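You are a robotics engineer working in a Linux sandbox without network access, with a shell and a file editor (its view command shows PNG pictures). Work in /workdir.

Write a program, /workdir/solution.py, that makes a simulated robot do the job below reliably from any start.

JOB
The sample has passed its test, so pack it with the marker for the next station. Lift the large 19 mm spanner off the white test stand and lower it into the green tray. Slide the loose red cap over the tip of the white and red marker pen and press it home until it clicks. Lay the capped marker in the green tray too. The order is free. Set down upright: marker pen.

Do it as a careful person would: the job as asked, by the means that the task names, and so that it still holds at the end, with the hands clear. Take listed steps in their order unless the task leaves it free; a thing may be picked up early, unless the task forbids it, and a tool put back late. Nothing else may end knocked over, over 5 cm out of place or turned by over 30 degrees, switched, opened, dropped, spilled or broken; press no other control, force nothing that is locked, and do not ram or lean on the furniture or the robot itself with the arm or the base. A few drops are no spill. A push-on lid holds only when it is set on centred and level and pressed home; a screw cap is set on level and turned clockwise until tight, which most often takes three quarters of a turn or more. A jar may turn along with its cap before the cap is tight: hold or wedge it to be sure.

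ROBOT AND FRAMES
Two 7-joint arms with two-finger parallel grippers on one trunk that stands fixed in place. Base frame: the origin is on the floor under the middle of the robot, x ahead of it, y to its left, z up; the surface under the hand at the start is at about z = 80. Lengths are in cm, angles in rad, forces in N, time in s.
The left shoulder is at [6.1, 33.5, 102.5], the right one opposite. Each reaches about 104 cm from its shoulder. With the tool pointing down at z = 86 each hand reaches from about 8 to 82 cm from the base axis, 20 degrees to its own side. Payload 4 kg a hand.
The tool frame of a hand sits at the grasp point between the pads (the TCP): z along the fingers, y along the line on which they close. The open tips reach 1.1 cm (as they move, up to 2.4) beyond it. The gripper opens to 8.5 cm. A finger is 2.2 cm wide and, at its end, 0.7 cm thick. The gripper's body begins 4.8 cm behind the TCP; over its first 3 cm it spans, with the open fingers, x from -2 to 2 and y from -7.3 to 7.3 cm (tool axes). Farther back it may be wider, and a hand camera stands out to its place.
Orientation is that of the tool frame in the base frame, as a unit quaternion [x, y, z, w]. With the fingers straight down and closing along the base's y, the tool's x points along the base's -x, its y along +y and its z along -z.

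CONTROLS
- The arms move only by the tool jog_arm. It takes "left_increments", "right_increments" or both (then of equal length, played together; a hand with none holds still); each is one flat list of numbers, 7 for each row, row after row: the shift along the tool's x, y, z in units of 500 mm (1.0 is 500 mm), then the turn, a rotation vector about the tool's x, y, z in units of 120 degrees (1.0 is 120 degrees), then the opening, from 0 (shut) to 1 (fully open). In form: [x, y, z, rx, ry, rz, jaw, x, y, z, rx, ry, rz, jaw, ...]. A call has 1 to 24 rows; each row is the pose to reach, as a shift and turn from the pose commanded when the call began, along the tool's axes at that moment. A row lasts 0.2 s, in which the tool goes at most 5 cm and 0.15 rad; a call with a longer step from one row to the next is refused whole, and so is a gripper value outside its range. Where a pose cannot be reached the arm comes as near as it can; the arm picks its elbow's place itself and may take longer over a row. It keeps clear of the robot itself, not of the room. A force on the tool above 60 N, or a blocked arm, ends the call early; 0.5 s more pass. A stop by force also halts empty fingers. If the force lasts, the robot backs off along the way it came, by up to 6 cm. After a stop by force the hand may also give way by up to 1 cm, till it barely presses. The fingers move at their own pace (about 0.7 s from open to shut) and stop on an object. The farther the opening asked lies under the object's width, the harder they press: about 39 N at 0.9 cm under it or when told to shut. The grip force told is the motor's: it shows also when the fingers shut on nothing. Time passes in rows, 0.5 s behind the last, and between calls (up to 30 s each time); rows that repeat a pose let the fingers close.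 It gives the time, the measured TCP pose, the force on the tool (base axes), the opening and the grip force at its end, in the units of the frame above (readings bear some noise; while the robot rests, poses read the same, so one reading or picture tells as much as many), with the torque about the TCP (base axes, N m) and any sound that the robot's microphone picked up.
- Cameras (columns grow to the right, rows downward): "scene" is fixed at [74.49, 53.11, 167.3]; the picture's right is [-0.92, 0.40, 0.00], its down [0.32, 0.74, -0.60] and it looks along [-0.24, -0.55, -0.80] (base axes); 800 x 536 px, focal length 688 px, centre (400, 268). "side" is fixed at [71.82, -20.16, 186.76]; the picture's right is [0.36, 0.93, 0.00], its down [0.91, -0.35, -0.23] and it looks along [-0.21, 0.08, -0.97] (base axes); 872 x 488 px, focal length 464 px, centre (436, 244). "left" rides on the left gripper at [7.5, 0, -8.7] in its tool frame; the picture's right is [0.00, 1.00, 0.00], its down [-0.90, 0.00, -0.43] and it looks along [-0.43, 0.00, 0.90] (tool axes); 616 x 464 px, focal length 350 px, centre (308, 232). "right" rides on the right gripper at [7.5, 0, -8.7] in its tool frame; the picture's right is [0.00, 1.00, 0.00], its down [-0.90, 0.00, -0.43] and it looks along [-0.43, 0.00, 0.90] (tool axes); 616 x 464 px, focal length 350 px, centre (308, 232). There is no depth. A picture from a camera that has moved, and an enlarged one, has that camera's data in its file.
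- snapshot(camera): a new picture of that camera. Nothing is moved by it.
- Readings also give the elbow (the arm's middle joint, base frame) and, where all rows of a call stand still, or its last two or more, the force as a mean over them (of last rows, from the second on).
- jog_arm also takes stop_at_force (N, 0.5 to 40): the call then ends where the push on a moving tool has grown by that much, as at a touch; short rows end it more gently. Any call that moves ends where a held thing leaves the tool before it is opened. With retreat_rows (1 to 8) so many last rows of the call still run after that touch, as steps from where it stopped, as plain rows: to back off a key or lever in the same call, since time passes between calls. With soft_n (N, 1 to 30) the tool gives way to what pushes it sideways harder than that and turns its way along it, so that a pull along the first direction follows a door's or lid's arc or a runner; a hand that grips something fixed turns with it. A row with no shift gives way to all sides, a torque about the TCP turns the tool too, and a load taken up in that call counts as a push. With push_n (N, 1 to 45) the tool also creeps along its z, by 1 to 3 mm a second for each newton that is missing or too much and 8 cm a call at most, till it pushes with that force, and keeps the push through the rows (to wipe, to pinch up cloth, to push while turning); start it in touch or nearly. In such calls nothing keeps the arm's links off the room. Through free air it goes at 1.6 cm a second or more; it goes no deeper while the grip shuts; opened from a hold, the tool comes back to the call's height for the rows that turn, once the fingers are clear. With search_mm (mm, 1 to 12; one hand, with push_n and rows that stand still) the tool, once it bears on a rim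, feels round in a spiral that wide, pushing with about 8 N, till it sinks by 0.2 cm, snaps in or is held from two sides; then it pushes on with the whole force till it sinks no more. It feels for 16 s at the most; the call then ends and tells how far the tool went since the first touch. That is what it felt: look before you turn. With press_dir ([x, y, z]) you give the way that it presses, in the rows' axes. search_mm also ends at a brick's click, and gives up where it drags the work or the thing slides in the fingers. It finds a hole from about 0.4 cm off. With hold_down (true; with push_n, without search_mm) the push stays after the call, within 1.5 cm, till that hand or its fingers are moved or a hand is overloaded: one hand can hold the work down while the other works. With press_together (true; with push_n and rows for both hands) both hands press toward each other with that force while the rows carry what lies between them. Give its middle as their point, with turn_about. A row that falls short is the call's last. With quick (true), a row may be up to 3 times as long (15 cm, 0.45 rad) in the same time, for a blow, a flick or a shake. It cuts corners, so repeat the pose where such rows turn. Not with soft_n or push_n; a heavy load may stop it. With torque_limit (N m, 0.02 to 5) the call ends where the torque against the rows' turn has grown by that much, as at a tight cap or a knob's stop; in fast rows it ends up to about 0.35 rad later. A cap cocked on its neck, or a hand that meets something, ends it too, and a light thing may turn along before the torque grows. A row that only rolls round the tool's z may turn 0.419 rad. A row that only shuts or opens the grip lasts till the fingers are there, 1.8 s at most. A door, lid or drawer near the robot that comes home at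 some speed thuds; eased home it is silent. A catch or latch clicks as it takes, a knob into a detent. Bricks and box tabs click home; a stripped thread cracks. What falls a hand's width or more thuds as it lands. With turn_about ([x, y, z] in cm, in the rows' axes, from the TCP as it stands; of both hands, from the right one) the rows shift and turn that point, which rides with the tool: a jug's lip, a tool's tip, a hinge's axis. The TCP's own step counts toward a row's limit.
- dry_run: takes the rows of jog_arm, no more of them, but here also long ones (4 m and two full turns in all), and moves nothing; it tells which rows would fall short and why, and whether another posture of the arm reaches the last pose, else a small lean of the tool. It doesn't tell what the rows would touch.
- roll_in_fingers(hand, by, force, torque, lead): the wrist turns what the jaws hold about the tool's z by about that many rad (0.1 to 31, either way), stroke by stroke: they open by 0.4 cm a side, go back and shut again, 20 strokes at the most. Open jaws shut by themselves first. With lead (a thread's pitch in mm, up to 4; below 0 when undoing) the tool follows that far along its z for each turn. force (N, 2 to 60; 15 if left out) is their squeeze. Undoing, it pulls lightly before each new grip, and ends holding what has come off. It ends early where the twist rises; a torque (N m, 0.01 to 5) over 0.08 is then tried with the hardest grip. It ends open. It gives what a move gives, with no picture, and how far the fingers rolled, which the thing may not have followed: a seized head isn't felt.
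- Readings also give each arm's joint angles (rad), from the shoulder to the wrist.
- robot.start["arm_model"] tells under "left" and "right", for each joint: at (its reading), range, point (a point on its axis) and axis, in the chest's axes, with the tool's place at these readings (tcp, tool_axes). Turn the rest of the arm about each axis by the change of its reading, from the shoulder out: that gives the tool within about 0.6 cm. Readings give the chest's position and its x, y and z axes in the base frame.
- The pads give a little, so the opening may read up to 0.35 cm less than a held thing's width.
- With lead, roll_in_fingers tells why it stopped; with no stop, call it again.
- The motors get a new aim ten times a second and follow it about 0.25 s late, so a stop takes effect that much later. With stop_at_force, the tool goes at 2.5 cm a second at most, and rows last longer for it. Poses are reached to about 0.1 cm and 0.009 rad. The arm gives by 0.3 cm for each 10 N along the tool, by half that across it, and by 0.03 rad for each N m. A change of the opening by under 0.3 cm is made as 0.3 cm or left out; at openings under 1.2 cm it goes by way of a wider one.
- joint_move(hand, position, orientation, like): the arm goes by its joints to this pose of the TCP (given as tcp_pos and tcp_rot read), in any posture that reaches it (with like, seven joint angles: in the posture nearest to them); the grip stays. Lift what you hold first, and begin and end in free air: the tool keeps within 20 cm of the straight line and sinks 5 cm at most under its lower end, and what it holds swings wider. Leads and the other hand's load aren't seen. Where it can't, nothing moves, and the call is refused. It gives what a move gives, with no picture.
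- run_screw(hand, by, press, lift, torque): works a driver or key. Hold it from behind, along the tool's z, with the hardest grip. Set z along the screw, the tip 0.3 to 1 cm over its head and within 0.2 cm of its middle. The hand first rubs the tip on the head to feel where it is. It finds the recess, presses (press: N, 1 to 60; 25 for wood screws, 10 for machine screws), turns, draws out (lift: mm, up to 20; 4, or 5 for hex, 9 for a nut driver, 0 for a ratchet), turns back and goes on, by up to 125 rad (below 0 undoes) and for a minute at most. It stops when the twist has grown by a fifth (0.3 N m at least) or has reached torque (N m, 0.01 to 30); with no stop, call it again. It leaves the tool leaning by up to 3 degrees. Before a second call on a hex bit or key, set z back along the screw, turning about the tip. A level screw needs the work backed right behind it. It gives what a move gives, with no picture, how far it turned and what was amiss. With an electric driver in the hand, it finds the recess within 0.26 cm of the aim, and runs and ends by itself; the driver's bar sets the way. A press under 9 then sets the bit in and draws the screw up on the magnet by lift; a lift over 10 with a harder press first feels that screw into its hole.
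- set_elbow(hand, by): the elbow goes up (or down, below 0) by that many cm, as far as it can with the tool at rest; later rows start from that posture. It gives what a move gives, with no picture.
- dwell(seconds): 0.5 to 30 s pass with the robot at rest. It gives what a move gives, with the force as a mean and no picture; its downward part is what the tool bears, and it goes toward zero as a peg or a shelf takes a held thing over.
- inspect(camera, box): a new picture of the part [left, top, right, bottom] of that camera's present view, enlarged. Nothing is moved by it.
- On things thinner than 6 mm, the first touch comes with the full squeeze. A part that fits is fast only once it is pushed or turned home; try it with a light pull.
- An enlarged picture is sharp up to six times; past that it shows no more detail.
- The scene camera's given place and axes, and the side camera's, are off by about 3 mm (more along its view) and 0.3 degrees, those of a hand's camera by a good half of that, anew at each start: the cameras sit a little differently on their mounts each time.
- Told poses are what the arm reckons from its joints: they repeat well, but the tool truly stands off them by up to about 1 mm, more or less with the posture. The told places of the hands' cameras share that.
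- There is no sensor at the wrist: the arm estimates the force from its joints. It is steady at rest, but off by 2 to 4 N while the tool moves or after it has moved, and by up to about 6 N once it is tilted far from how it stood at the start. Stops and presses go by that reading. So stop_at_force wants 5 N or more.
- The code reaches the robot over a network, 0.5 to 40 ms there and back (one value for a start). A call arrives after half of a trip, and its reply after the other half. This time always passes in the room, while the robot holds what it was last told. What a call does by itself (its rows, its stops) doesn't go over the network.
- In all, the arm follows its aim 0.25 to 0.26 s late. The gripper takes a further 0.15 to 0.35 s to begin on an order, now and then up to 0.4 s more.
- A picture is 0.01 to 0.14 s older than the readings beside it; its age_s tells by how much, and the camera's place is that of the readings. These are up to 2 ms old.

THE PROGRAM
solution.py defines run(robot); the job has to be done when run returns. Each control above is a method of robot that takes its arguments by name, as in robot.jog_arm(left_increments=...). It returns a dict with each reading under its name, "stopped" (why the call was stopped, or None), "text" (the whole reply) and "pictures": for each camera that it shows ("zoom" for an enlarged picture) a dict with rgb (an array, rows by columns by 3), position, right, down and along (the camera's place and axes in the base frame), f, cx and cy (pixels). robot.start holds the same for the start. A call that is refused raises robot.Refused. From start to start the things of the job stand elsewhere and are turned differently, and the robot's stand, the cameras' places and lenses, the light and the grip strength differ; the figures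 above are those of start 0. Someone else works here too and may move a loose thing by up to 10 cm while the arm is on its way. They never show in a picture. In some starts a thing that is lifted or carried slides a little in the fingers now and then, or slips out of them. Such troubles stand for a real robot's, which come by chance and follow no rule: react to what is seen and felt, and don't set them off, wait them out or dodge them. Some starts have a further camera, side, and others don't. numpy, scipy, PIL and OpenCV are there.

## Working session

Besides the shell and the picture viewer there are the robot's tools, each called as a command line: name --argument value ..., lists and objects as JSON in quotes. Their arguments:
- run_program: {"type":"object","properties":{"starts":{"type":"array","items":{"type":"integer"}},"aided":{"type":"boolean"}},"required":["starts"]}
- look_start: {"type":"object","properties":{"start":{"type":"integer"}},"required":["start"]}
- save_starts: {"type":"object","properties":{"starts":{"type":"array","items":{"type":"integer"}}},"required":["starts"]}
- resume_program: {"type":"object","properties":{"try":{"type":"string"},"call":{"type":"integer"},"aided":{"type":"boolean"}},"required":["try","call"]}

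Start 0 reads:
time_s: 0.0
left_tcp_pos: [44.64, 10.8, 109.88]
left_tcp_rot: [0.001, 1.0, 0.0, -0.001]
left_contact_force: [0.0, 0.0, 0.0]
left_wrist_torque: [0.0, 0.0, 0.0]
left_width: 8.53
left_gripper_force: 0.0
left_joint angles: [0.223, 0.354, -0.447, 1.292, 0.15, 1.529, 2.491]
left_elbow: [20.1, 30.39, 141.99]
right_tcp_pos: [47.56, -26.36, 106.74]
right_tcp_rot: [0.001, 1.0, 0.0, 0.001]
right_contact_force: [0.0, 0.0, 0.0]
right_wrist_torque: [0.0, 0.0, 0.0]
right_width: 8.53
right_gripper_force: 0.0
right_joint angles: [-0.578, 0.497, -1.185, 1.452, 0.461, 1.494, 2.545]
right_elbow: [21.9, -44.51, 139.7]
chest position: [-0.0, -0.0, 102.47]
chest axes: [[1.0, -0.0002, 0.0], [0.0002, 1.0, 0.0], [0.0, 0.0, 1.0]]
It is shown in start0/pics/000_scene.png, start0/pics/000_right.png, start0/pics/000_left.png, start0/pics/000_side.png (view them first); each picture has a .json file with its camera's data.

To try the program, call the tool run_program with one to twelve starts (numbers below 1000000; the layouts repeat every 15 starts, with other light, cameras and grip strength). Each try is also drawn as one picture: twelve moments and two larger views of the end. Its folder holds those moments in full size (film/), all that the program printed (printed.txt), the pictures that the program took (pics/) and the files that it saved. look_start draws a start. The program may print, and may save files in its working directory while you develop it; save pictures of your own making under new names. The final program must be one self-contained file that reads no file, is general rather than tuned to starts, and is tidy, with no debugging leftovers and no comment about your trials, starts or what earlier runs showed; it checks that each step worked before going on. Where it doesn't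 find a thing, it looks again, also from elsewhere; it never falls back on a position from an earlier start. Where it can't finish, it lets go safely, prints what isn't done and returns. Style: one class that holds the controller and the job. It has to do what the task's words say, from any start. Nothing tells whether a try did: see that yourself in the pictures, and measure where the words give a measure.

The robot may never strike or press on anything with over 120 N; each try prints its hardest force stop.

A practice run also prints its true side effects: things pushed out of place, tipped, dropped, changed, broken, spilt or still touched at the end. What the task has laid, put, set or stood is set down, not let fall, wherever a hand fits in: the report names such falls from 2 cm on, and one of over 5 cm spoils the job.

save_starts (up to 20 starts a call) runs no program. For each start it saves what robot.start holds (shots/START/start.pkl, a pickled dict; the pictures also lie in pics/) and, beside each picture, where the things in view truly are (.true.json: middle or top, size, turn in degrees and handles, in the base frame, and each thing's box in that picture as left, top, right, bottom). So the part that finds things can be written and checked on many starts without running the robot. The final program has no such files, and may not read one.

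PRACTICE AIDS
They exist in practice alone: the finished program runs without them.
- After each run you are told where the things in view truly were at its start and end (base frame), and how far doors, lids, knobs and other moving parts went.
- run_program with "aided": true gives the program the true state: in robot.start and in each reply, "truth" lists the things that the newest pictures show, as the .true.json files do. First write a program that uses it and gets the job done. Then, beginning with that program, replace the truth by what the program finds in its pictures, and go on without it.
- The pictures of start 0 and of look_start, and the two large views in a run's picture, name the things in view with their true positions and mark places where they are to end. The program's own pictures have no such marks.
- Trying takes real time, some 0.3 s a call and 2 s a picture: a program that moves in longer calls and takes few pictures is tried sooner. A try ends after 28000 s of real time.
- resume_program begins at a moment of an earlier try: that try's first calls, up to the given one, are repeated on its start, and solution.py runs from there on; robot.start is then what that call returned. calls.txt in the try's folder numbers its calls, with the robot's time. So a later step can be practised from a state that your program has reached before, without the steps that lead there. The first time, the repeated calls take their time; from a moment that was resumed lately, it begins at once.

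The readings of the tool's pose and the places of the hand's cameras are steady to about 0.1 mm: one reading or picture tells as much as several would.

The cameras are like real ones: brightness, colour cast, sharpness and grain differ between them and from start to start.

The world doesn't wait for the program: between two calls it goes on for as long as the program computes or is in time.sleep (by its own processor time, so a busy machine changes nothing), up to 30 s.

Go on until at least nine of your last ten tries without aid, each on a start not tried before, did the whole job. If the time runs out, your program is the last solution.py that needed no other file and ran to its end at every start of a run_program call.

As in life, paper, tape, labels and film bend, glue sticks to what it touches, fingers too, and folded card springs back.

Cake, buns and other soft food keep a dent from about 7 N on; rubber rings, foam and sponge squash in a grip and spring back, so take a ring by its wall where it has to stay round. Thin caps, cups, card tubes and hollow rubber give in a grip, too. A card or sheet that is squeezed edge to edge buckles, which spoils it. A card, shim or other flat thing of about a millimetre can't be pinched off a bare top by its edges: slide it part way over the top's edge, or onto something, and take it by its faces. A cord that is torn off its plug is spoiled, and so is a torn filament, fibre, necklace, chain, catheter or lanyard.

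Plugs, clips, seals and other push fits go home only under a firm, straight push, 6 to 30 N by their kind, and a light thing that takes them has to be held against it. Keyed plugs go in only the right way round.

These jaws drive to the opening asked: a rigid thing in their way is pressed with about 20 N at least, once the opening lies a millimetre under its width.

```bash
cd /workdir; ls -laR . | head -50; cat start0/pics/*.json; nproc; free -g; python3 -V
```

```text
.:
total 16
drwxr-xr-x  4 agent agent 4096 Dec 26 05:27 .
drwxr-xr-x 22 root  root  4096 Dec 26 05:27 ..
drwxr-xr-x  2 agent agent 4096 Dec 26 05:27 pics
drwxr-xr-x  3 agent agent 4096 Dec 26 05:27 start0

./pics:
total 8
drwxr-xr-x 2 agent agent 4096 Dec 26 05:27 .
drwxr-xr-x 4 agent agent 4096 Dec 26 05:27 ..

./start0:
total 12
drwxr-xr-x 3 agent agent 4096 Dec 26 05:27 .
drwxr-xr-x 4 agent agent 4096 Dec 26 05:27 ..
drwxr-xr-x 2 agent agent 4096 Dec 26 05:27 pics

./start0/pics:
total 1956
drwxr-xr-x 2 agent agent   4096 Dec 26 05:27 .
drwxr-xr-x 3 agent agent   4096 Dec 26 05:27 ..
-rw-r--r-- 1 agent agent    190 Jan  1  1970 000_left.json
-rw-r--r-- 1 agent agent 358539 Jan  1  1970 000_left.png
-rw-r--r-- 1 agent agent    194 Jan  1  1970 000_right.json
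-rw-r--r-- 1 agent agent 392411 Jan  1  1970 000_right.png
-rw-r--r-- 1 agent agent    194 Jan  1  1970 000_scene.json
-rw-r--r-- 1 agent agent 625246 Jan  1  1970 000_scene.png
-rw-r--r-- 1 agent agent    196 Jan  1  1970 000_side.json
-rw-r--r-- 1 agent agent 597892 Jan  1  1970 000_side.png
{"position": [37.25, 10.88, 118.67], "right": [0.0021, 1.0, 0.0007], "down": [0.9028, -0.0022, 0.43], "along": [0.43, -0.0002, -0.9028], "f": 350.1, "cx": 308.0, "cy": 232.0, "age_s": 0.088}{"position": [40.02, -26.48, 115.39], "right": [0.0014, 1.0, 0.0012], "down": [0.9013, -0.0017, 0.4332], "along": [0.4332, 0.0005, -0.9013], "f": 350.1, "cx": 308.0, "cy": 232.0, "age_s": 0.084}{"position": [74.49, 53.11, 167.3], "right": [-0.9178, 0.3971, 0.0], "down": [0.3181, 0.7351, -0.5987], "along": [-0.2377, -0.5494, -0.801], "f": 687.8, "cx": 400.0, "cy": 268.0, "age_s": 0.084}{"position": [71.82, -20.16, 186.76], "right": [0.3556, 0.9346, 0.0], "down": [0.9096, -0.3461, -0.2298], "along": [-0.2148, 0.0817, -0.9732], "f": 463.7, "cx": 436.0, "cy": 244.0, "age_s": 0.063}2
               total        used        free      shared  buff/cache   available
Mem:               3           0           3           0           0           3
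Swap:              0           0           0
Python 3.13.15
```

View /workdir/start0/pics/000_scene.png

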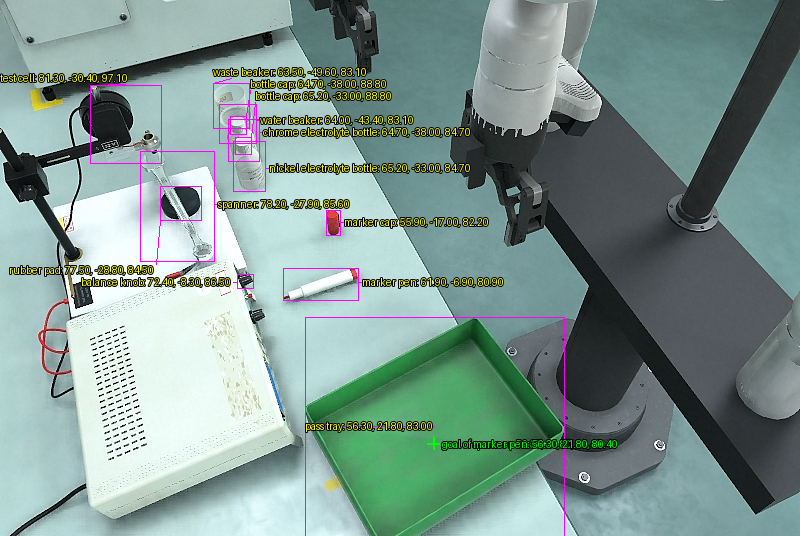

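View /workdir/start0/pics/000_right.png

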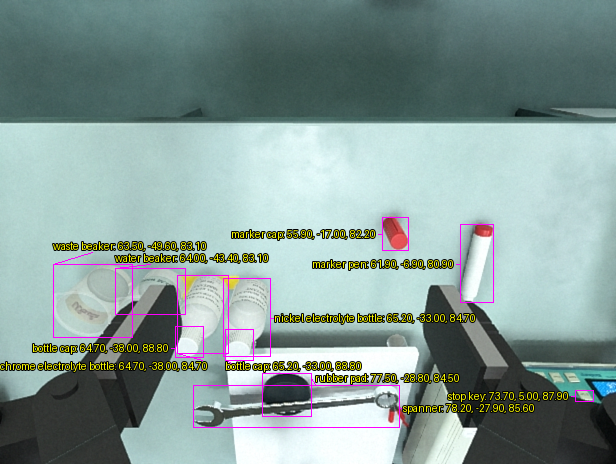

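View /workdir/start0/pics/000_left.png

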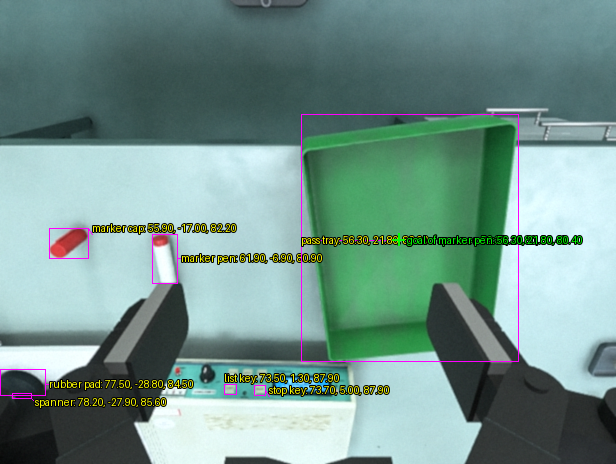

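View /workdir/start0/pics/000_side.png

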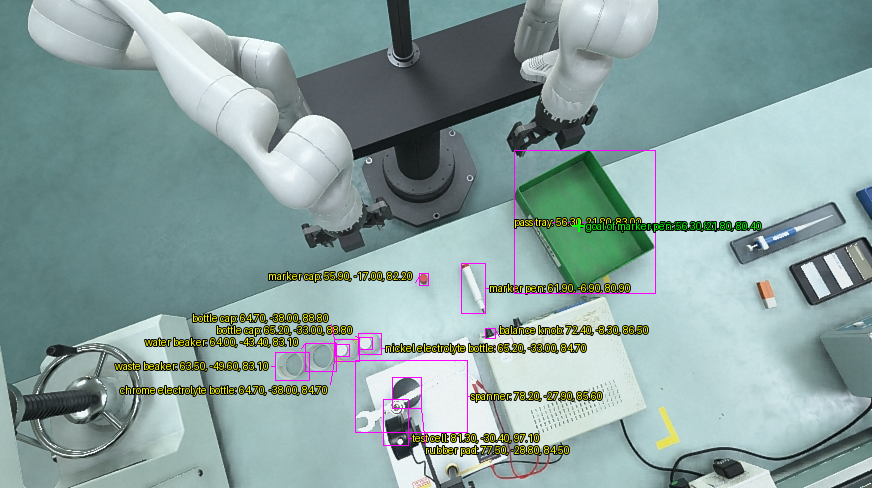

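save_starts --starts '[0,1,2,3,4,5,6,7,8,9,10,11,12,13,14]'

```text
shots/0: start.pkl, pics/000_scene.true.json, pics/000_right.true.json, pics/000_left.true.json, pics/000_side.true.json
shots/1: start.pkl, pics/000_scene.true.json, pics/000_right.true.json, pics/000_left.true.json, pics/000_side.true.json
shots/2: start.pkl, pics/000_scene.true.json, pics/000_right.true.json, pics/000_left.true.json, pics/000_side.true.json
shots/3: start.pkl, pics/000_scene.true.json, pics/000_right.true.json, pics/000_left.true.json, pics/000_side.true.json
shots/4: start.pkl, pics/000_scene.true.json, pics/000_right.true.json, pics/000_left.true.json, pics/000_side.true.json
shots/5: start.pkl, pics/000_scene.true.json, pics/000_right.true.json, pics/000_left.true.json, pics/000_side.true.json
shots/6: start.pkl, pics/000_scene.true.json, pics/000_right.true.json, pics/000_left.true.json, pics/000_side.true.json
shots/7: start.pkl, pics/000_scene.true.json, pics/000_right.true.json, pics/000_left.true.json, pics/000_side.true.json
shots/8: start.pkl, pics/000_scene.true.json, pics/000_right.true.json, pics/000_left.true.json, pics/000_side.true.json
shots/9: start.pkl, pics/000_scene.true.json, pics/000_right.true.json, pics/000_left.true.json, pics/000_side.true.json
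shots/10: start.pkl, pics/000_scene.true.json, pics/000_right.true.json, pics/000_left.true.json, pics/000_side.true.json
shots/11: start.pkl, pics/000_scene.true.json, pics/000_right.true.json, pics/000_left.true.json, pics/000_side.true.json
shots/12: start.pkl, pics/000_scene.true.json, pics/000_right.true.json, pics/000_left.true.json, pics/000_side.true.json
shots/13: start.pkl, pics/000_scene.true.json, pics/000_right.true.json, pics/000_left.true.json, pics/000_side.true.json
shots/14: start.pkl, pics/000_scene.true.json, pics/000_right.true.json, pics/000_left.true.json, pics/000_side.true.json
```

```bash
cd /workdir; ls shots/0 shots/0/pics; cat shots/0/pics/000_scene.true.json; echo; python3 -c "
import pickle,pprint
s=pickle.load(open('shots/0/start.pkl','rb'))
for k,v in s.items():
    if k=='pictures':
        for c,p in v.items(): print(c,{a:(b if a!='rgb' else b.shape) for a,b in p.items()})
    else: print(k,repr(v))
"; pip list 2>/dev/null
```

```text
shots/0:
pics
start.pkl

shots/0/pics:
000_left.json
000_left.png
000_left.true.json
000_right.json
000_right.png
000_right.true.json
000_scene.json
000_scene.png
000_scene.true.json
000_side.json
000_side.png
000_side.true.json
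{"time_s": 0.0, "things": [{"name": "spanner", "centre": [78.2, -27.9, 85.6], "size": [25.8, 4.1, 1.1], "yaw": -82.0, "tilt": 0, "foot_top_z": [85.0, 86.1], "box": [140, 151, 214, 261]}, {"name": "pass tray", "top": [56.3, 21.8, 80.4], "size": [26.4, 19.4], "yaw": 8.0}, {"name": "marker pen", "centre": [61.9, -6.9, 80.9], "size": [1.8, 1.8, 11.8], "yaw": -90.0, "tilt": 90, "foot_top_z": [79.8, 81.9], "box": [283, 268, 358, 300]}, {"name": "bottle cap", "centre": [65.2, -33.0, 88.8], "size": [2.4, 2.4, 1.8], "yaw": -123.0, "tilt": 0, "foot_top_z": [87.9, 89.7], "box": [235, 137, 251, 154]}, {"name": "bottle cap", "centre": [64.7, -38.0, 88.8], "size": [2.4, 2.4, 1.8], "yaw": -98.0, "tilt": 0, "foot_top_z": [87.9, 89.7], "box": [230, 116, 246, 134]}, {"name": "marker cap", "centre": [55.9, -17.0, 82.2], "size": [1.8, 2.0, 4.4], "yaw": -90.0, "tilt": 0, "foot_top_z": [80.0, 84.4], "box": [326, 210, 340, 235]}, {"name": "nickel electrolyte bottle", "centre": [65.2, -33.0, 84.7], "size": [4.4, 4.4, 9.4], "yaw": -123.0, "tilt": 0, "foot_top_z": [80.0, 89.4], "box": [233, 141, 265, 191]}, {"name": "chrome electrolyte bottle", "centre": [64.7, -38.0, 84.7], "size": [4.4, 4.4, 9.4], "yaw": -98.0, "tilt": 0, "foot_top_z": [80.0, 89.4], "box": [228, 119, 259, 161]}, {"name": "pass tray", "centre": [56.3, 21.8, 83.0], "size": [27.0, 20.0, 6.0], "yaw": 8.0, "tilt": 0, "foot_top_z": [80.0, 86.0], "box": [305, 317, 564, 536]}, {"name": "water beaker", "centre": [64.0, -43.4, 83.1], "size": [5.4, 5.4, 6.2], "yaw": -138.0, "tilt": 0, "foot_top_z": [80.0, 86.2], "box": [219, 104, 256, 143]}, {"name": "test cell", "centre": [81.3, -30.4, 97.1], "handles": [[82.8, -30.4, 107.4]], "moves": "slides", "axis": [0.0, 0.0, 1.0], "now": -0.2, "shut_open": [-0.2, 0.4], "box": [90, 85, 161, 163]}, {"name":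 "balance knob", "centre": [72.4, -8.3, 86.5], "handles": [[71.9, -8.3, 86.5]], "moves": "turns", "axis": [0.99, -0.03, -0.13], "pivot": [72.8, -8.3, 86.4], "now": 0.0, "shut_open": [-120.0, 120.0], "box": [237, 274, 253, 288]}, {"name": "stop key", "centre": [73.7, 5.0, 87.9], "handles": [[73.5, 5.0, 87.9]], "moves": "slides", "axis": [0.99, -0.03, -0.13], "now": -0.0, "shut_open": [0.0, 0.2]}, {"name": "waste beaker", "centre": [63.5, -49.6, 83.1], "size": [5.4, 5.4, 6.2], "yaw": -140.0, "tilt": 0, "foot_top_z": [80.0, 86.2], "box": [213, 83, 249, 128]}, {"name": "rubber pad", "centre": [77.5, -28.8, 84.5], "size": [6.1, 6.1, 1.4], "yaw": -90.0, "tilt": 0, "foot_top_z": [83.8, 85.2], "box": [160, 186, 201, 220]}, {"name": "list key", "centre": [73.5, 1.3, 87.9], "handles": [[73.4, 1.3, 87.9]], "moves": "slides", "axis": [0.99, -0.03, -0.13], "now": -0.0, "shut_open": [0.0, 0.2]}]}
stopped None
text 'time_s: 0.0\nleft_tcp_pos: [44.64, 10.8, 109.88]\nleft_tcp_rot: [0.001, 1.0, 0.0, -0.001]\nleft_contact_force: [0.0, 0.0, 0.0]\nleft_wrist_torque: [0.0, 0.0, 0.0]\nleft_width: 8.53\nleft_gripper_force: 0.0\nleft_joint angles: [0.223, 0.354, -0.447, 1.292, 0.15, 1.529, 2.491]\nleft_elbow: [20.1, 30.39, 141.99]\nright_tcp_pos: [47.56, -26.36, 106.74]\nright_tcp_rot: [0.001, 1.0, 0.0, 0.001]\nright_contact_force: [0.0, 0.0, 0.0]\nright_wrist_torque: [0.0, 0.0, 0.0]\nright_width: 8.53\nright_gripper_force: 0.0\nright_joint angles: [-0.578, 0.497, -1.185, 1.452, 0.461, 1.494, 2.545]\nright_elbow: [21.9, -44.51, 139.7]\nchest position: [-0.0, -0.0, 102.47]\nchest axes: [[1.0, -0.0002, 0.0], [0.0002, 1.0, 0.0], [0.0, 0.0, 1.0]]'
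time_s 0.0
left_tcp_pos [44.64, 10.8, 109.88]
left_tcp_rot [0.001, 1.0, 0.0, -0.001]
left_contact_force [0.0, 0.0, 0.0]
left_wrist_torque [0.0, 0.0, 0.0]
left_width 8.53
left_gripper_force 0.0
left_joint angles [0.223, 0.354, -0.447, 1.292, 0.15, 1.529, 2.491]
left_elbow [20.1, 30.39, 141.99]
right_tcp_pos [47.56, -26.36, 106.74]
right_tcp_rot [0.001, 1.0, 0.0, 0.001]
right_contact_force [0.0, 0.0, 0.0]
right_wrist_torque [0.0, 0.0, 0.0]
right_width 8.53
right_gripper_force 0.0
right_joint angles [-0.578, 0.497, -1.185, 1.452, 0.461, 1.494, 2.545]
right_elbow [21.9, -44.51, 139.7]
chest position [-0.0, -0.0, 102.47]
chest axes [[1.0, -0.0002, 0.0], [0.0002, 1.0, 0.0], [0.0, 0.0, 1.0]]
scene {'position': array([ 74.49,  53.11, 167.3 ]), 'right': array([-0.9178,  0.3971,  0.    ]), 'down': array([ 0.3181,  0.7351, -0.5987]), 'along': array([-0.2377, -0.5494, -0.801 ]), 'f': 687.8, 'cx': 400.0, 'cy': 268.0, 'age_s': 0.084, 'rgb': (536, 800, 3)}
right {'position': array([ 40.02, -26.48, 115.39]), 'right': array([0.0014, 1.    , 0.0012]), 'down': array([ 0.9013, -0.0017,  0.4332]), 'along': array([ 4.332e-01,  5.000e-04, -9.013e-01]), 'f': 350.1, 'cx': 308.0, 'cy': 232.0, 'age_s': 0.084, 'rgb': (464, 616, 3)}
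left {'position': array([ 37.25,  10.88, 118.67]), 'right': array([2.1e-03, 1.0e+00, 7.0e-04]), 'down': array([ 0.9028, -0.0022,  0.43  ]), 'along': array([ 4.300e-01, -2.000e-04, -9.028e-01]), 'f': 350.1, 'cx': 308.0, 'cy': 232.0, 'age_s': 0.088, 'rgb': (464, 616, 3)}
side {'position': array([ 71.82, -20.16, 186.76]), 'right': array([0.3556, 0.9346, 0.    ]), 'down': array([ 0.9096, -0.3461, -0.2298]), 'along': array([-0.2148,  0.0817, -0.9732]), 'f': 463.7, 'cx': 436.0, 'cy': 244.0, 'age_s': 0.063, 'rgb': (488, 872, 3)}
arm_model {'left': {'at': [0.2234, 0.35413, -0.44646, 1.29119, 0.14923, 1.52926, 2.49146], 'range': [[-3.05433, 3.05433], [-2.19911, 2.19911], [-3.05433, 3.05433], [0.03491, 2.53073], [-3.05433, 3.05433], [-2.04204, 2.04204], [-3.05433, 3.05433]], 'point': [[6.0, 33.0, -12.84], [6.12, 33.52, 0.0], [13.38, 32.53, 19.73], [20.11, 30.41, 39.56], [36.29, 17.27, 38.78], [44.69, 10.84, 38.34], [44.67, 10.81, 21.59]], 'axis': [[0.0, 0.0, -1.0], [0.2215, 0.9752, 0.0], [0.3382, -0.0768, 0.9379], [0.5947, 0.7899, -0.1497], [0.7944, -0.606, -0.0418], [0.6065, 0.7951, -0.0012], [-0.001, -0.0008, -1.0]], 'slides': [False, False, False, False, False, False, False], 'tcp': [44.65, 10.8, 7.39], 'tool_axes': [[-1.0, 0.0015, 0.001], [0.0015, 1.0, -0.0008], [-0.001, -0.0008, -1.0]]}, 'right': {'at': [-0.57805, 0.49742, -1.18473, 1.45194, 0.46077, 1.4947, 2.54434], 'range': [[-3.05433, 3.05433], [-2.19911, 2.19911], [-3.05433, 3.05433], [0.03491, 2.53073], [-3.05433, 3.05433], [-2.04204, 2.04204], [-3.05433, 3.05433]], 'point': [[6.0, -33.0, -12.84], [5.71, -33.45, 0.0], [13.77, -39.47, 18.49], [21.87, -44.47, 37.26], [38.77, -32.31, 35.99], [47.5, -26.36, 35.21], [47.53, -26.35, 18.46]], 'axis': [[0.0, 0.0, 1.0], [0.5464, 0.8376, 0.0], [-0.3996, 0.2607, -0.8788], [-0.4762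, 0.7602, 0.442], [-0.8252, -0.56, 0.0742], [-0.5617, 0.8274, -0.0015], [-0.0024, 0.0002, 1.0]], 'slides': [False, False, False, False, False, False, False], 'tcp': [47.56, -26.36, 4.26], 'tool_axes': [[-1.0, 0.0008, -0.0024], [0.0008, 1.0, -0.0002], [0.0024, -0.0002, -1.0]]}}
```

```bash
cd /workdir; mkdir -p dev; cat > dev/tab.py <<'E'
import json,pickle,glob,sys
for s in sorted(int(p.split('/')[1]) for p in glob.glob('shots/*')):
    st=pickle.load(open(f'shots/{s}/start.pkl','rb'))
    T={}
    for f in glob.glob(f'shots/{s}/pics/*.true.json'):
        for t in json.load(open(f))['things']:
            if 'centre' in t: T.setdefault(t['name'],t)
    print('START',s,list(st['pictures']),st['left_tcp_pos'],st['right_tcp_pos'],st['chest position'], st['pictures']['scene']['position'], st['pictures']['left']['f'])
    for n in T:
        t=T[n]
        if n in ('spanner','marker pen','marker cap','pass tray','test cell','rubber pad') or len(sys.argv)>1:
            print('    ',n,t['centre'],t.get('size'),t.get('yaw'),t.get('tilt'),t.get('foot_top_z'))
    print('    others',[n for n in T if n not in ('spanner','marker pen','marker cap','pass tray','test cell','rubber pad')])
E
python3 dev/tab.py
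python3 -c "
from PIL import Image
for cam in ['scene']:
  for k in range(3):
    W=Image.new('RGB',(1600,1608))
    for i in range(6):
        s=k*6+i
        if s>14: break
        im=Image.open(f'shots/{s}/pics/000_{cam}.png'); print(im.size)
        W.paste(im,((i%2)*800,(i//2)*536))
    W.save(f'dev/m_{cam}{k}.png')
"; python3 -c "
import importlib
for m in ['numpy','scipy','cv2','PIL','matplotlib','sklearn','torch','skimage','numba']:
    try: print(m, importlib.import_module(m).__version__)
    except Exception as e: print(m,'no')"
```

```text
START 0 ['scene', 'right', 'left', 'side'] [44.64, 10.8, 109.88] [47.56, -26.36, 106.74] [-0.0, -0.0, 102.47] [ 74.49  53.11 167.3 ] 350.1
     spanner [78.2, -27.9, 85.6] [25.8, 4.1, 1.1] -82.0 0 [85.0, 86.1]
     marker pen [61.9, -6.9, 80.9] [1.8, 1.8, 11.8] -90.0 90 [79.8, 81.9]
     marker cap [55.9, -17.0, 82.2] [1.8, 2.0, 4.4] -90.0 0 [80.0, 84.4]
     pass tray [56.3, 21.8, 83.0] [27.0, 20.0, 6.0] 8.0 0 [80.0, 86.0]
     test cell [81.3, -30.4, 97.1] None None None None
     rubber pad [77.5, -28.8, 84.5] [6.1, 6.1, 1.4] -90.0 0 [83.8, 85.2]
    others ['bottle cap', 'nickel electrolyte bottle', 'chrome electrolyte bottle', 'water beaker', 'balance knob', 'stop key', 'waste beaker', 'list key']
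START 1 ['scene', 'right', 'left', 'side'] [41.99, 18.9, 110.32] [33.11, -54.82, 110.88] [0.01, -0.02, 102.47] [ 74.38 -60.65 186.15] 350.1
     spanner [83.2, -17.9, 85.6] [25.8, 4.1, 1.1] -82.0 0 [85.0, 86.1]
     marker pen [66.9, 3.1, 80.9] [1.8, 1.8, 11.8] -90.0 90 [79.8, 81.9]
     marker cap [60.9, -7.0, 82.2] [1.8, 2.0, 4.4] -90.0 0 [80.0, 84.4]
    others ['anvil', 'handwheel', 'stop key', 'list key', 'save key', 'end point knob', 'start key', 'mode key']
START 2 ['scene', 'right', 'left', 'side'] [43.47, 14.84, 107.45] [39.75, -23.17, 111.84] [-0.0, -0.01, 102.47] [ 74.22  62.58 159.22] 350.1
     spanner [78.2, -27.9, 85.6] [25.8, 4.1, 1.1] -82.0 0 [85.0, 86.1]
     marker pen [61.9, -6.9, 80.9] [1.8, 1.8, 11.8] -90.0 90 [79.8, 81.9]
     pass tray [55.9, 22.0, 83.0] [27.0, 20.0, 6.0] -10.0 0 [80.0, 86.0]
     marker cap [55.9, -17.0, 82.2] [1.8, 2.0, 4.4] -90.0 0 [80.0, 84.4]
    others ['bottle cap', 'stop key', 'save key', 'list key', 'start key', 'nickel electrolyte bottle', 'mode key', 'left tilt foot', 'end point knob', 'chrome electrolyte bottle']
START 3 ['scene', 'right', 'left', 'side'] [42.13, 18.5, 106.9] [42.38, -63.34, 104.39] [0.0, 0.0, 102.49] [ 90.51  69.01 169.14] 350.1
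     spanner [78.2, -17.9, 85.6] [25.8, 4.1, 1.1] -82.0 0 [85.0, 86.1]
     marker pen [61.9, 3.1, 80.9] [1.8, 1.8, 11.8] -90.0 90 [79.8, 81.9]
     pass tray [55.9, 38.4, 83.0] [27.0, 20.0, 6.0] -71.0 0 [80.0, 86.0]
     marker cap [55.9, -7.0, 82.2] [1.8, 2.0, 4.4] -90.0 0 [80.0, 84.4]
    others ['handwheel', 'anvil', 'load lever', 'stop key', 'list key', 'save key', 'start key', 'end point knob', 'mode key', 'waste beaker', 'reset button']
START 4 ['scene', 'right', 'left', 'side'] [43.82, 13.88, 109.53] [50.23, -29.98, 104.61] [0.0, -0.03, 102.48] [ 94.36  70.92 143.84] 350.1
     spanner [78.2, -22.9, 85.6] [25.8, 4.1, 1.1] -82.0 0 [85.0, 86.1]
     marker pen [61.9, -1.9, 80.9] [1.8, 1.8, 11.8] -90.0 90 [79.8, 81.9]
     marker cap [55.9, -12.0, 82.2] [1.8, 2.0, 4.4] -90.0 0 [80.0, 84.4]
     pass tray [53.2, 24.9, 83.0] [27.0, 20.0, 6.0] 90.0 0 [80.0, 86.0]
     test cell [81.3, -25.4, 97.1] None None None None
     rubber pad [77.5, -23.8, 84.5] [6.1, 6.1, 1.4] -90.0 0 [83.8, 85.2]
    others ['bottle cap', 'chrome electrolyte bottle', 'nickel electrolyte bottle', 'water beaker', 'waste beaker', 'stop key', 'test head', 'list key']
START 5 ['scene', 'right', 'left', 'side'] [44.23, 12.39, 104.51] [29.21, -58.9, 109.29] [0.01, 0.01, 102.47] [ 57.96  57.39 165.65] 350.1
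     spanner [78.2, -22.9, 85.6] [25.8, 4.1, 1.1] -82.0 0 [85.0, 86.1]
     marker pen [61.9, -1.9, 80.9] [1.8, 1.8, 11.8] -90.0 90 [79.8, 81.9]
     pass tray [60.7, 17.7, 83.0] [27.0, 20.0, 6.0] 91.0 0 [80.0, 86.0]
     marker cap [55.9, -12.0, 82.2] [1.8, 2.0, 4.4] -90.0 0 [80.0, 84.4]
    others ['handwheel', 'stop key', 'list key', 'save key', 'end point knob', 'start key', 'mode key', 'reset button', 'balance knob', 'left tilt foot', 'right tilt foot']
START 6 ['scene', 'right', 'left', 'side'] [36.83, 7.6, 113.66] [46.51, -28.17, 106.56] [0.0, -0.01, 102.49] [106.83  25.76 169.39] 350.1
     spanner [83.2, -27.9, 85.6] [25.8, 4.1, 1.1] -82.0 0 [85.0, 86.1]
     marker pen [66.9, -6.9, 80.9] [1.8, 1.8, 11.8] -90.0 90 [79.8, 81.9]
     marker cap [60.9, -17.0, 82.2] [1.8, 2.0, 4.4] -90.0 0 [80.0, 84.4]
     pass tray [61.3, 13.9, 83.0] [27.0, 20.0, 6.0] 68.0 0 [80.0, 86.0]
     test cell [86.3, -30.4, 97.1] None None None None
     rubber pad [82.5, -28.8, 84.5] [6.1, 6.1, 1.4] -90.0 0 [83.8, 85.2]
    others ['bottle cap', 'nickel electrolyte bottle', 'chrome electrolyte bottle', 'water beaker', 'waste beaker', 'balance knob', 'right tilt foot']
START 7 ['scene', 'right', 'left', 'side'] [42.31, 18.09, 106.71] [48.22, -25.15, 104.96] [0.0, 0.0, 102.48] [104.05  53.14 164.64] 350.1
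     spanner [73.2, -22.9, 85.6] [25.8, 4.1, 1.1] -82.0 0 [85.0, 86.1]
     marker pen [56.9, -1.9, 80.9] [1.8, 1.8, 11.8] -90.0 90 [79.8, 81.9]
     marker cap [50.9, -12.0, 82.2] [1.8, 2.0, 4.4] -90.0 0 [80.0, 84.4]
     test cell [76.3, -25.4, 97.1] None None None None
     rubber pad [72.5, -23.8, 84.5] [6.1, 6.1, 1.4] -90.0 0 [83.8, 85.2]
    others ['bottle cap', 'nickel electrolyte bottle', 'chrome electrolyte bottle', 'water beaker', 'waste beaker', 'stop key', 'test head', 'balance knob', 'list key']
START 8 ['scene', 'right', 'left', 'side'] [44.67, 10.89, 107.51] [28.07, -59.79, 105.85] [-0.02, -0.0, 102.48] [ 50.35 -76.34 173.58] 350.1
     spanner [73.2, -27.9, 85.6] [25.8, 4.1, 1.1] -82.0 0 [85.0, 86.1]
     marker pen [56.9, -6.9, 80.9] [1.8, 1.8, 11.8] -90.0 90 [79.8, 81.9]
     pass tray [51.6, 24.6, 83.0] [27.0, 20.0, 6.0] -99.0 0 [80.0, 86.0]
     marker cap [50.9, -17.0, 82.2] [1.8, 2.0, 4.4] -90.0 0 [80.0, 84.4]
    others ['stop key', 'list key', 'save key', 'start key', 'mode key', 'end point knob', 'left tilt foot', 'balance knob', 'waste beaker', 'right tilt foot', 'bottle cap']
START 9 ['scene', 'right', 'left', 'side'] [44.02, 13.33, 109.07] [47.76, -25.94, 104.71] [-0.01, -0.0, 102.46] [ 24.25  85.47 147.42] 350.1
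     spanner [73.2, -27.9, 85.6] [25.8, 4.1, 1.1] -82.0 0 [85.0, 86.1]
     marker pen [56.9, -6.9, 80.9] [1.8, 1.8, 11.8] -90.0 90 [79.8, 81.9]
     marker cap [50.9, -17.0, 82.2] [1.8, 2.0, 4.4] -90.0 0 [80.0, 84.4]
     test cell [76.3, -30.4, 97.1] None None None None
     rubber pad [72.5, -28.8, 84.5] [6.1, 6.1, 1.4] -90.0 0 [83.8, 85.2]
    others ['bottle cap', 'nickel electrolyte bottle', 'chrome electrolyte bottle', 'water beaker', 'balance knob', 'stop key', 'waste beaker', 'test head', 'right tilt foot']
START 10 ['scene', 'right', 'left', 'side'] [45.38, 7.25, 110.3] [47.46, -26.56, 108.77] [0.0, 0.01, 102.47] [ 98.76  29.06 168.04] 350.1
     spanner [73.2, -27.9, 85.6] [25.8, 4.1, 1.1] -82.0 0 [85.0, 86.1]
     marker pen [56.9, -6.9, 80.9] [1.8, 1.8, 11.8] -90.0 90 [79.8, 81.9]
     marker cap [50.9, -17.0, 82.2] [1.8, 2.0, 4.4] -90.0 0 [80.0, 84.4]
     pass tray [52.2, 16.6, 83.0] [27.0, 20.0, 6.0] 76.0 0 [80.0, 86.0]
     test cell [76.3, -30.4, 97.1] None None None None
    others ['bottle cap', 'nickel electrolyte bottle', 'chrome electrolyte bottle', 'stop key', 'list key', 'water beaker', 'save key', 'start key', 'end point knob']
START 11 ['scene', 'right', 'left', 'side'] [44.88, 9.92, 112.88] [38.58, -25.04, 112.4] [-0.01, 0.02, 102.5] [ 90.46  35.88 163.24] 350.1
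     spanner [73.2, -22.9, 85.6] [25.8, 4.1, 1.1] -82.0 0 [85.0, 86.1]
     marker pen [56.9, -1.9, 80.9] [1.8, 1.8, 11.8] -90.0 90 [79.8, 81.9]
     pass tray [50.9, 14.7, 83.0] [27.0, 20.0, 6.0] -177.0 0 [80.0, 86.0]
     marker cap [50.9, -12.0, 82.2] [1.8, 2.0, 4.4] -90.0 0 [80.0, 84.4]
    others ['bottle cap', 'stop key', 'list key', 'end point knob', 'save key', 'start key', 'nickel electrolyte bottle', 'mode key', 'chrome electrolyte bottle', 'balance knob']
START 12 ['scene', 'right', 'left', 'side'] [42.43, 17.76, 108.53] [30.92, -57.36, 111.36] [-0.0, 0.0, 102.47] [ 22.51 -59.25 180.37] 350.1
     spanner [78.2, -22.9, 85.6] [25.8, 4.1, 1.1] -82.0 0 [85.0, 86.1]
     marker pen [61.9, -1.9, 80.9] [1.8, 1.8, 11.8] -90.0 90 [79.8, 81.9]
     pass tray [62.5, 34.2, 83.0] [27.0, 20.0, 6.0] -176.0 0 [80.0, 86.0]
     marker cap [55.9, -12.0, 82.2] [1.8, 2.0, 4.4] -90.0 0 [80.0, 84.4]
    others ['anvil', 'handwheel', 'stop key', 'list key', 'save key', 'start key', 'mode key', 'end point knob', 'left tilt foot', 'reset button', 'balance knob']
START 13 ['scene', 'right', 'left', 'side'] [49.87, 21.65, 105.59] [39.81, -23.04, 109.9] [0.01, -0.0, 102.49] [ 85.77  63.71 169.03] 350.1
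     spanner [83.2, -27.9, 85.6] [25.8, 4.1, 1.1] -82.0 0 [85.0, 86.1]
     marker pen [66.9, -6.9, 80.9] [1.8, 1.8, 11.8] -90.0 90 [79.8, 81.9]
     pass tray [71.0, 32.5, 83.0] [27.0, 20.0, 6.0] 160.0 0 [80.0, 86.0]
     marker cap [60.9, -17.0, 82.2] [1.8, 2.0, 4.4] -90.0 0 [80.0, 84.4]
    others ['left tilt foot', 'stop key', 'bottle cap', 'save key', 'start key', 'list key', 'end point knob', 'nickel electrolyte bottle', 'chrome electrolyte bottle', 'water beaker']
START 14 ['scene', 'right', 'left', 'side'] [44.34, 12.17, 111.59] [39.49, -23.52, 113.96] [-0.01, 0.0, 102.46] [ 95.99  77.12 149.95] 350.1
     spanner [78.2, -27.9, 85.6] [25.8, 4.1, 1.1] -82.0 0 [85.0, 86.1]
     marker pen [61.9, -6.9, 80.9] [1.8, 1.8, 11.8] -90.0 90 [79.8, 81.9]
     marker cap [55.9, -17.0, 82.2] [1.8, 2.0, 4.4] -90.0 0 [80.0, 84.4]
    others ['bottle cap', 'stop key', 'list key', 'save key', 'start key', 'mode key', 'end point knob', 'nickel electrolyte bottle', 'left tilt foot', 'chrome electrolyte bottle', 'balance knob']
(800, 536)
(800, 536)
(800, 536)
(800, 536)
(800, 536)
(800, 536)
(800, 536)
(800, 536)
(800, 536)
(800, 536)
(800, 536)
(800, 536)
(800, 536)
(800, 536)
(800, 536)
numpy 2.3.5
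scipy 1.16.1
cv2 4.12.0
PIL 12.3.0
matplotlib no
sklearn no
torch no
skimage no
numba no
```

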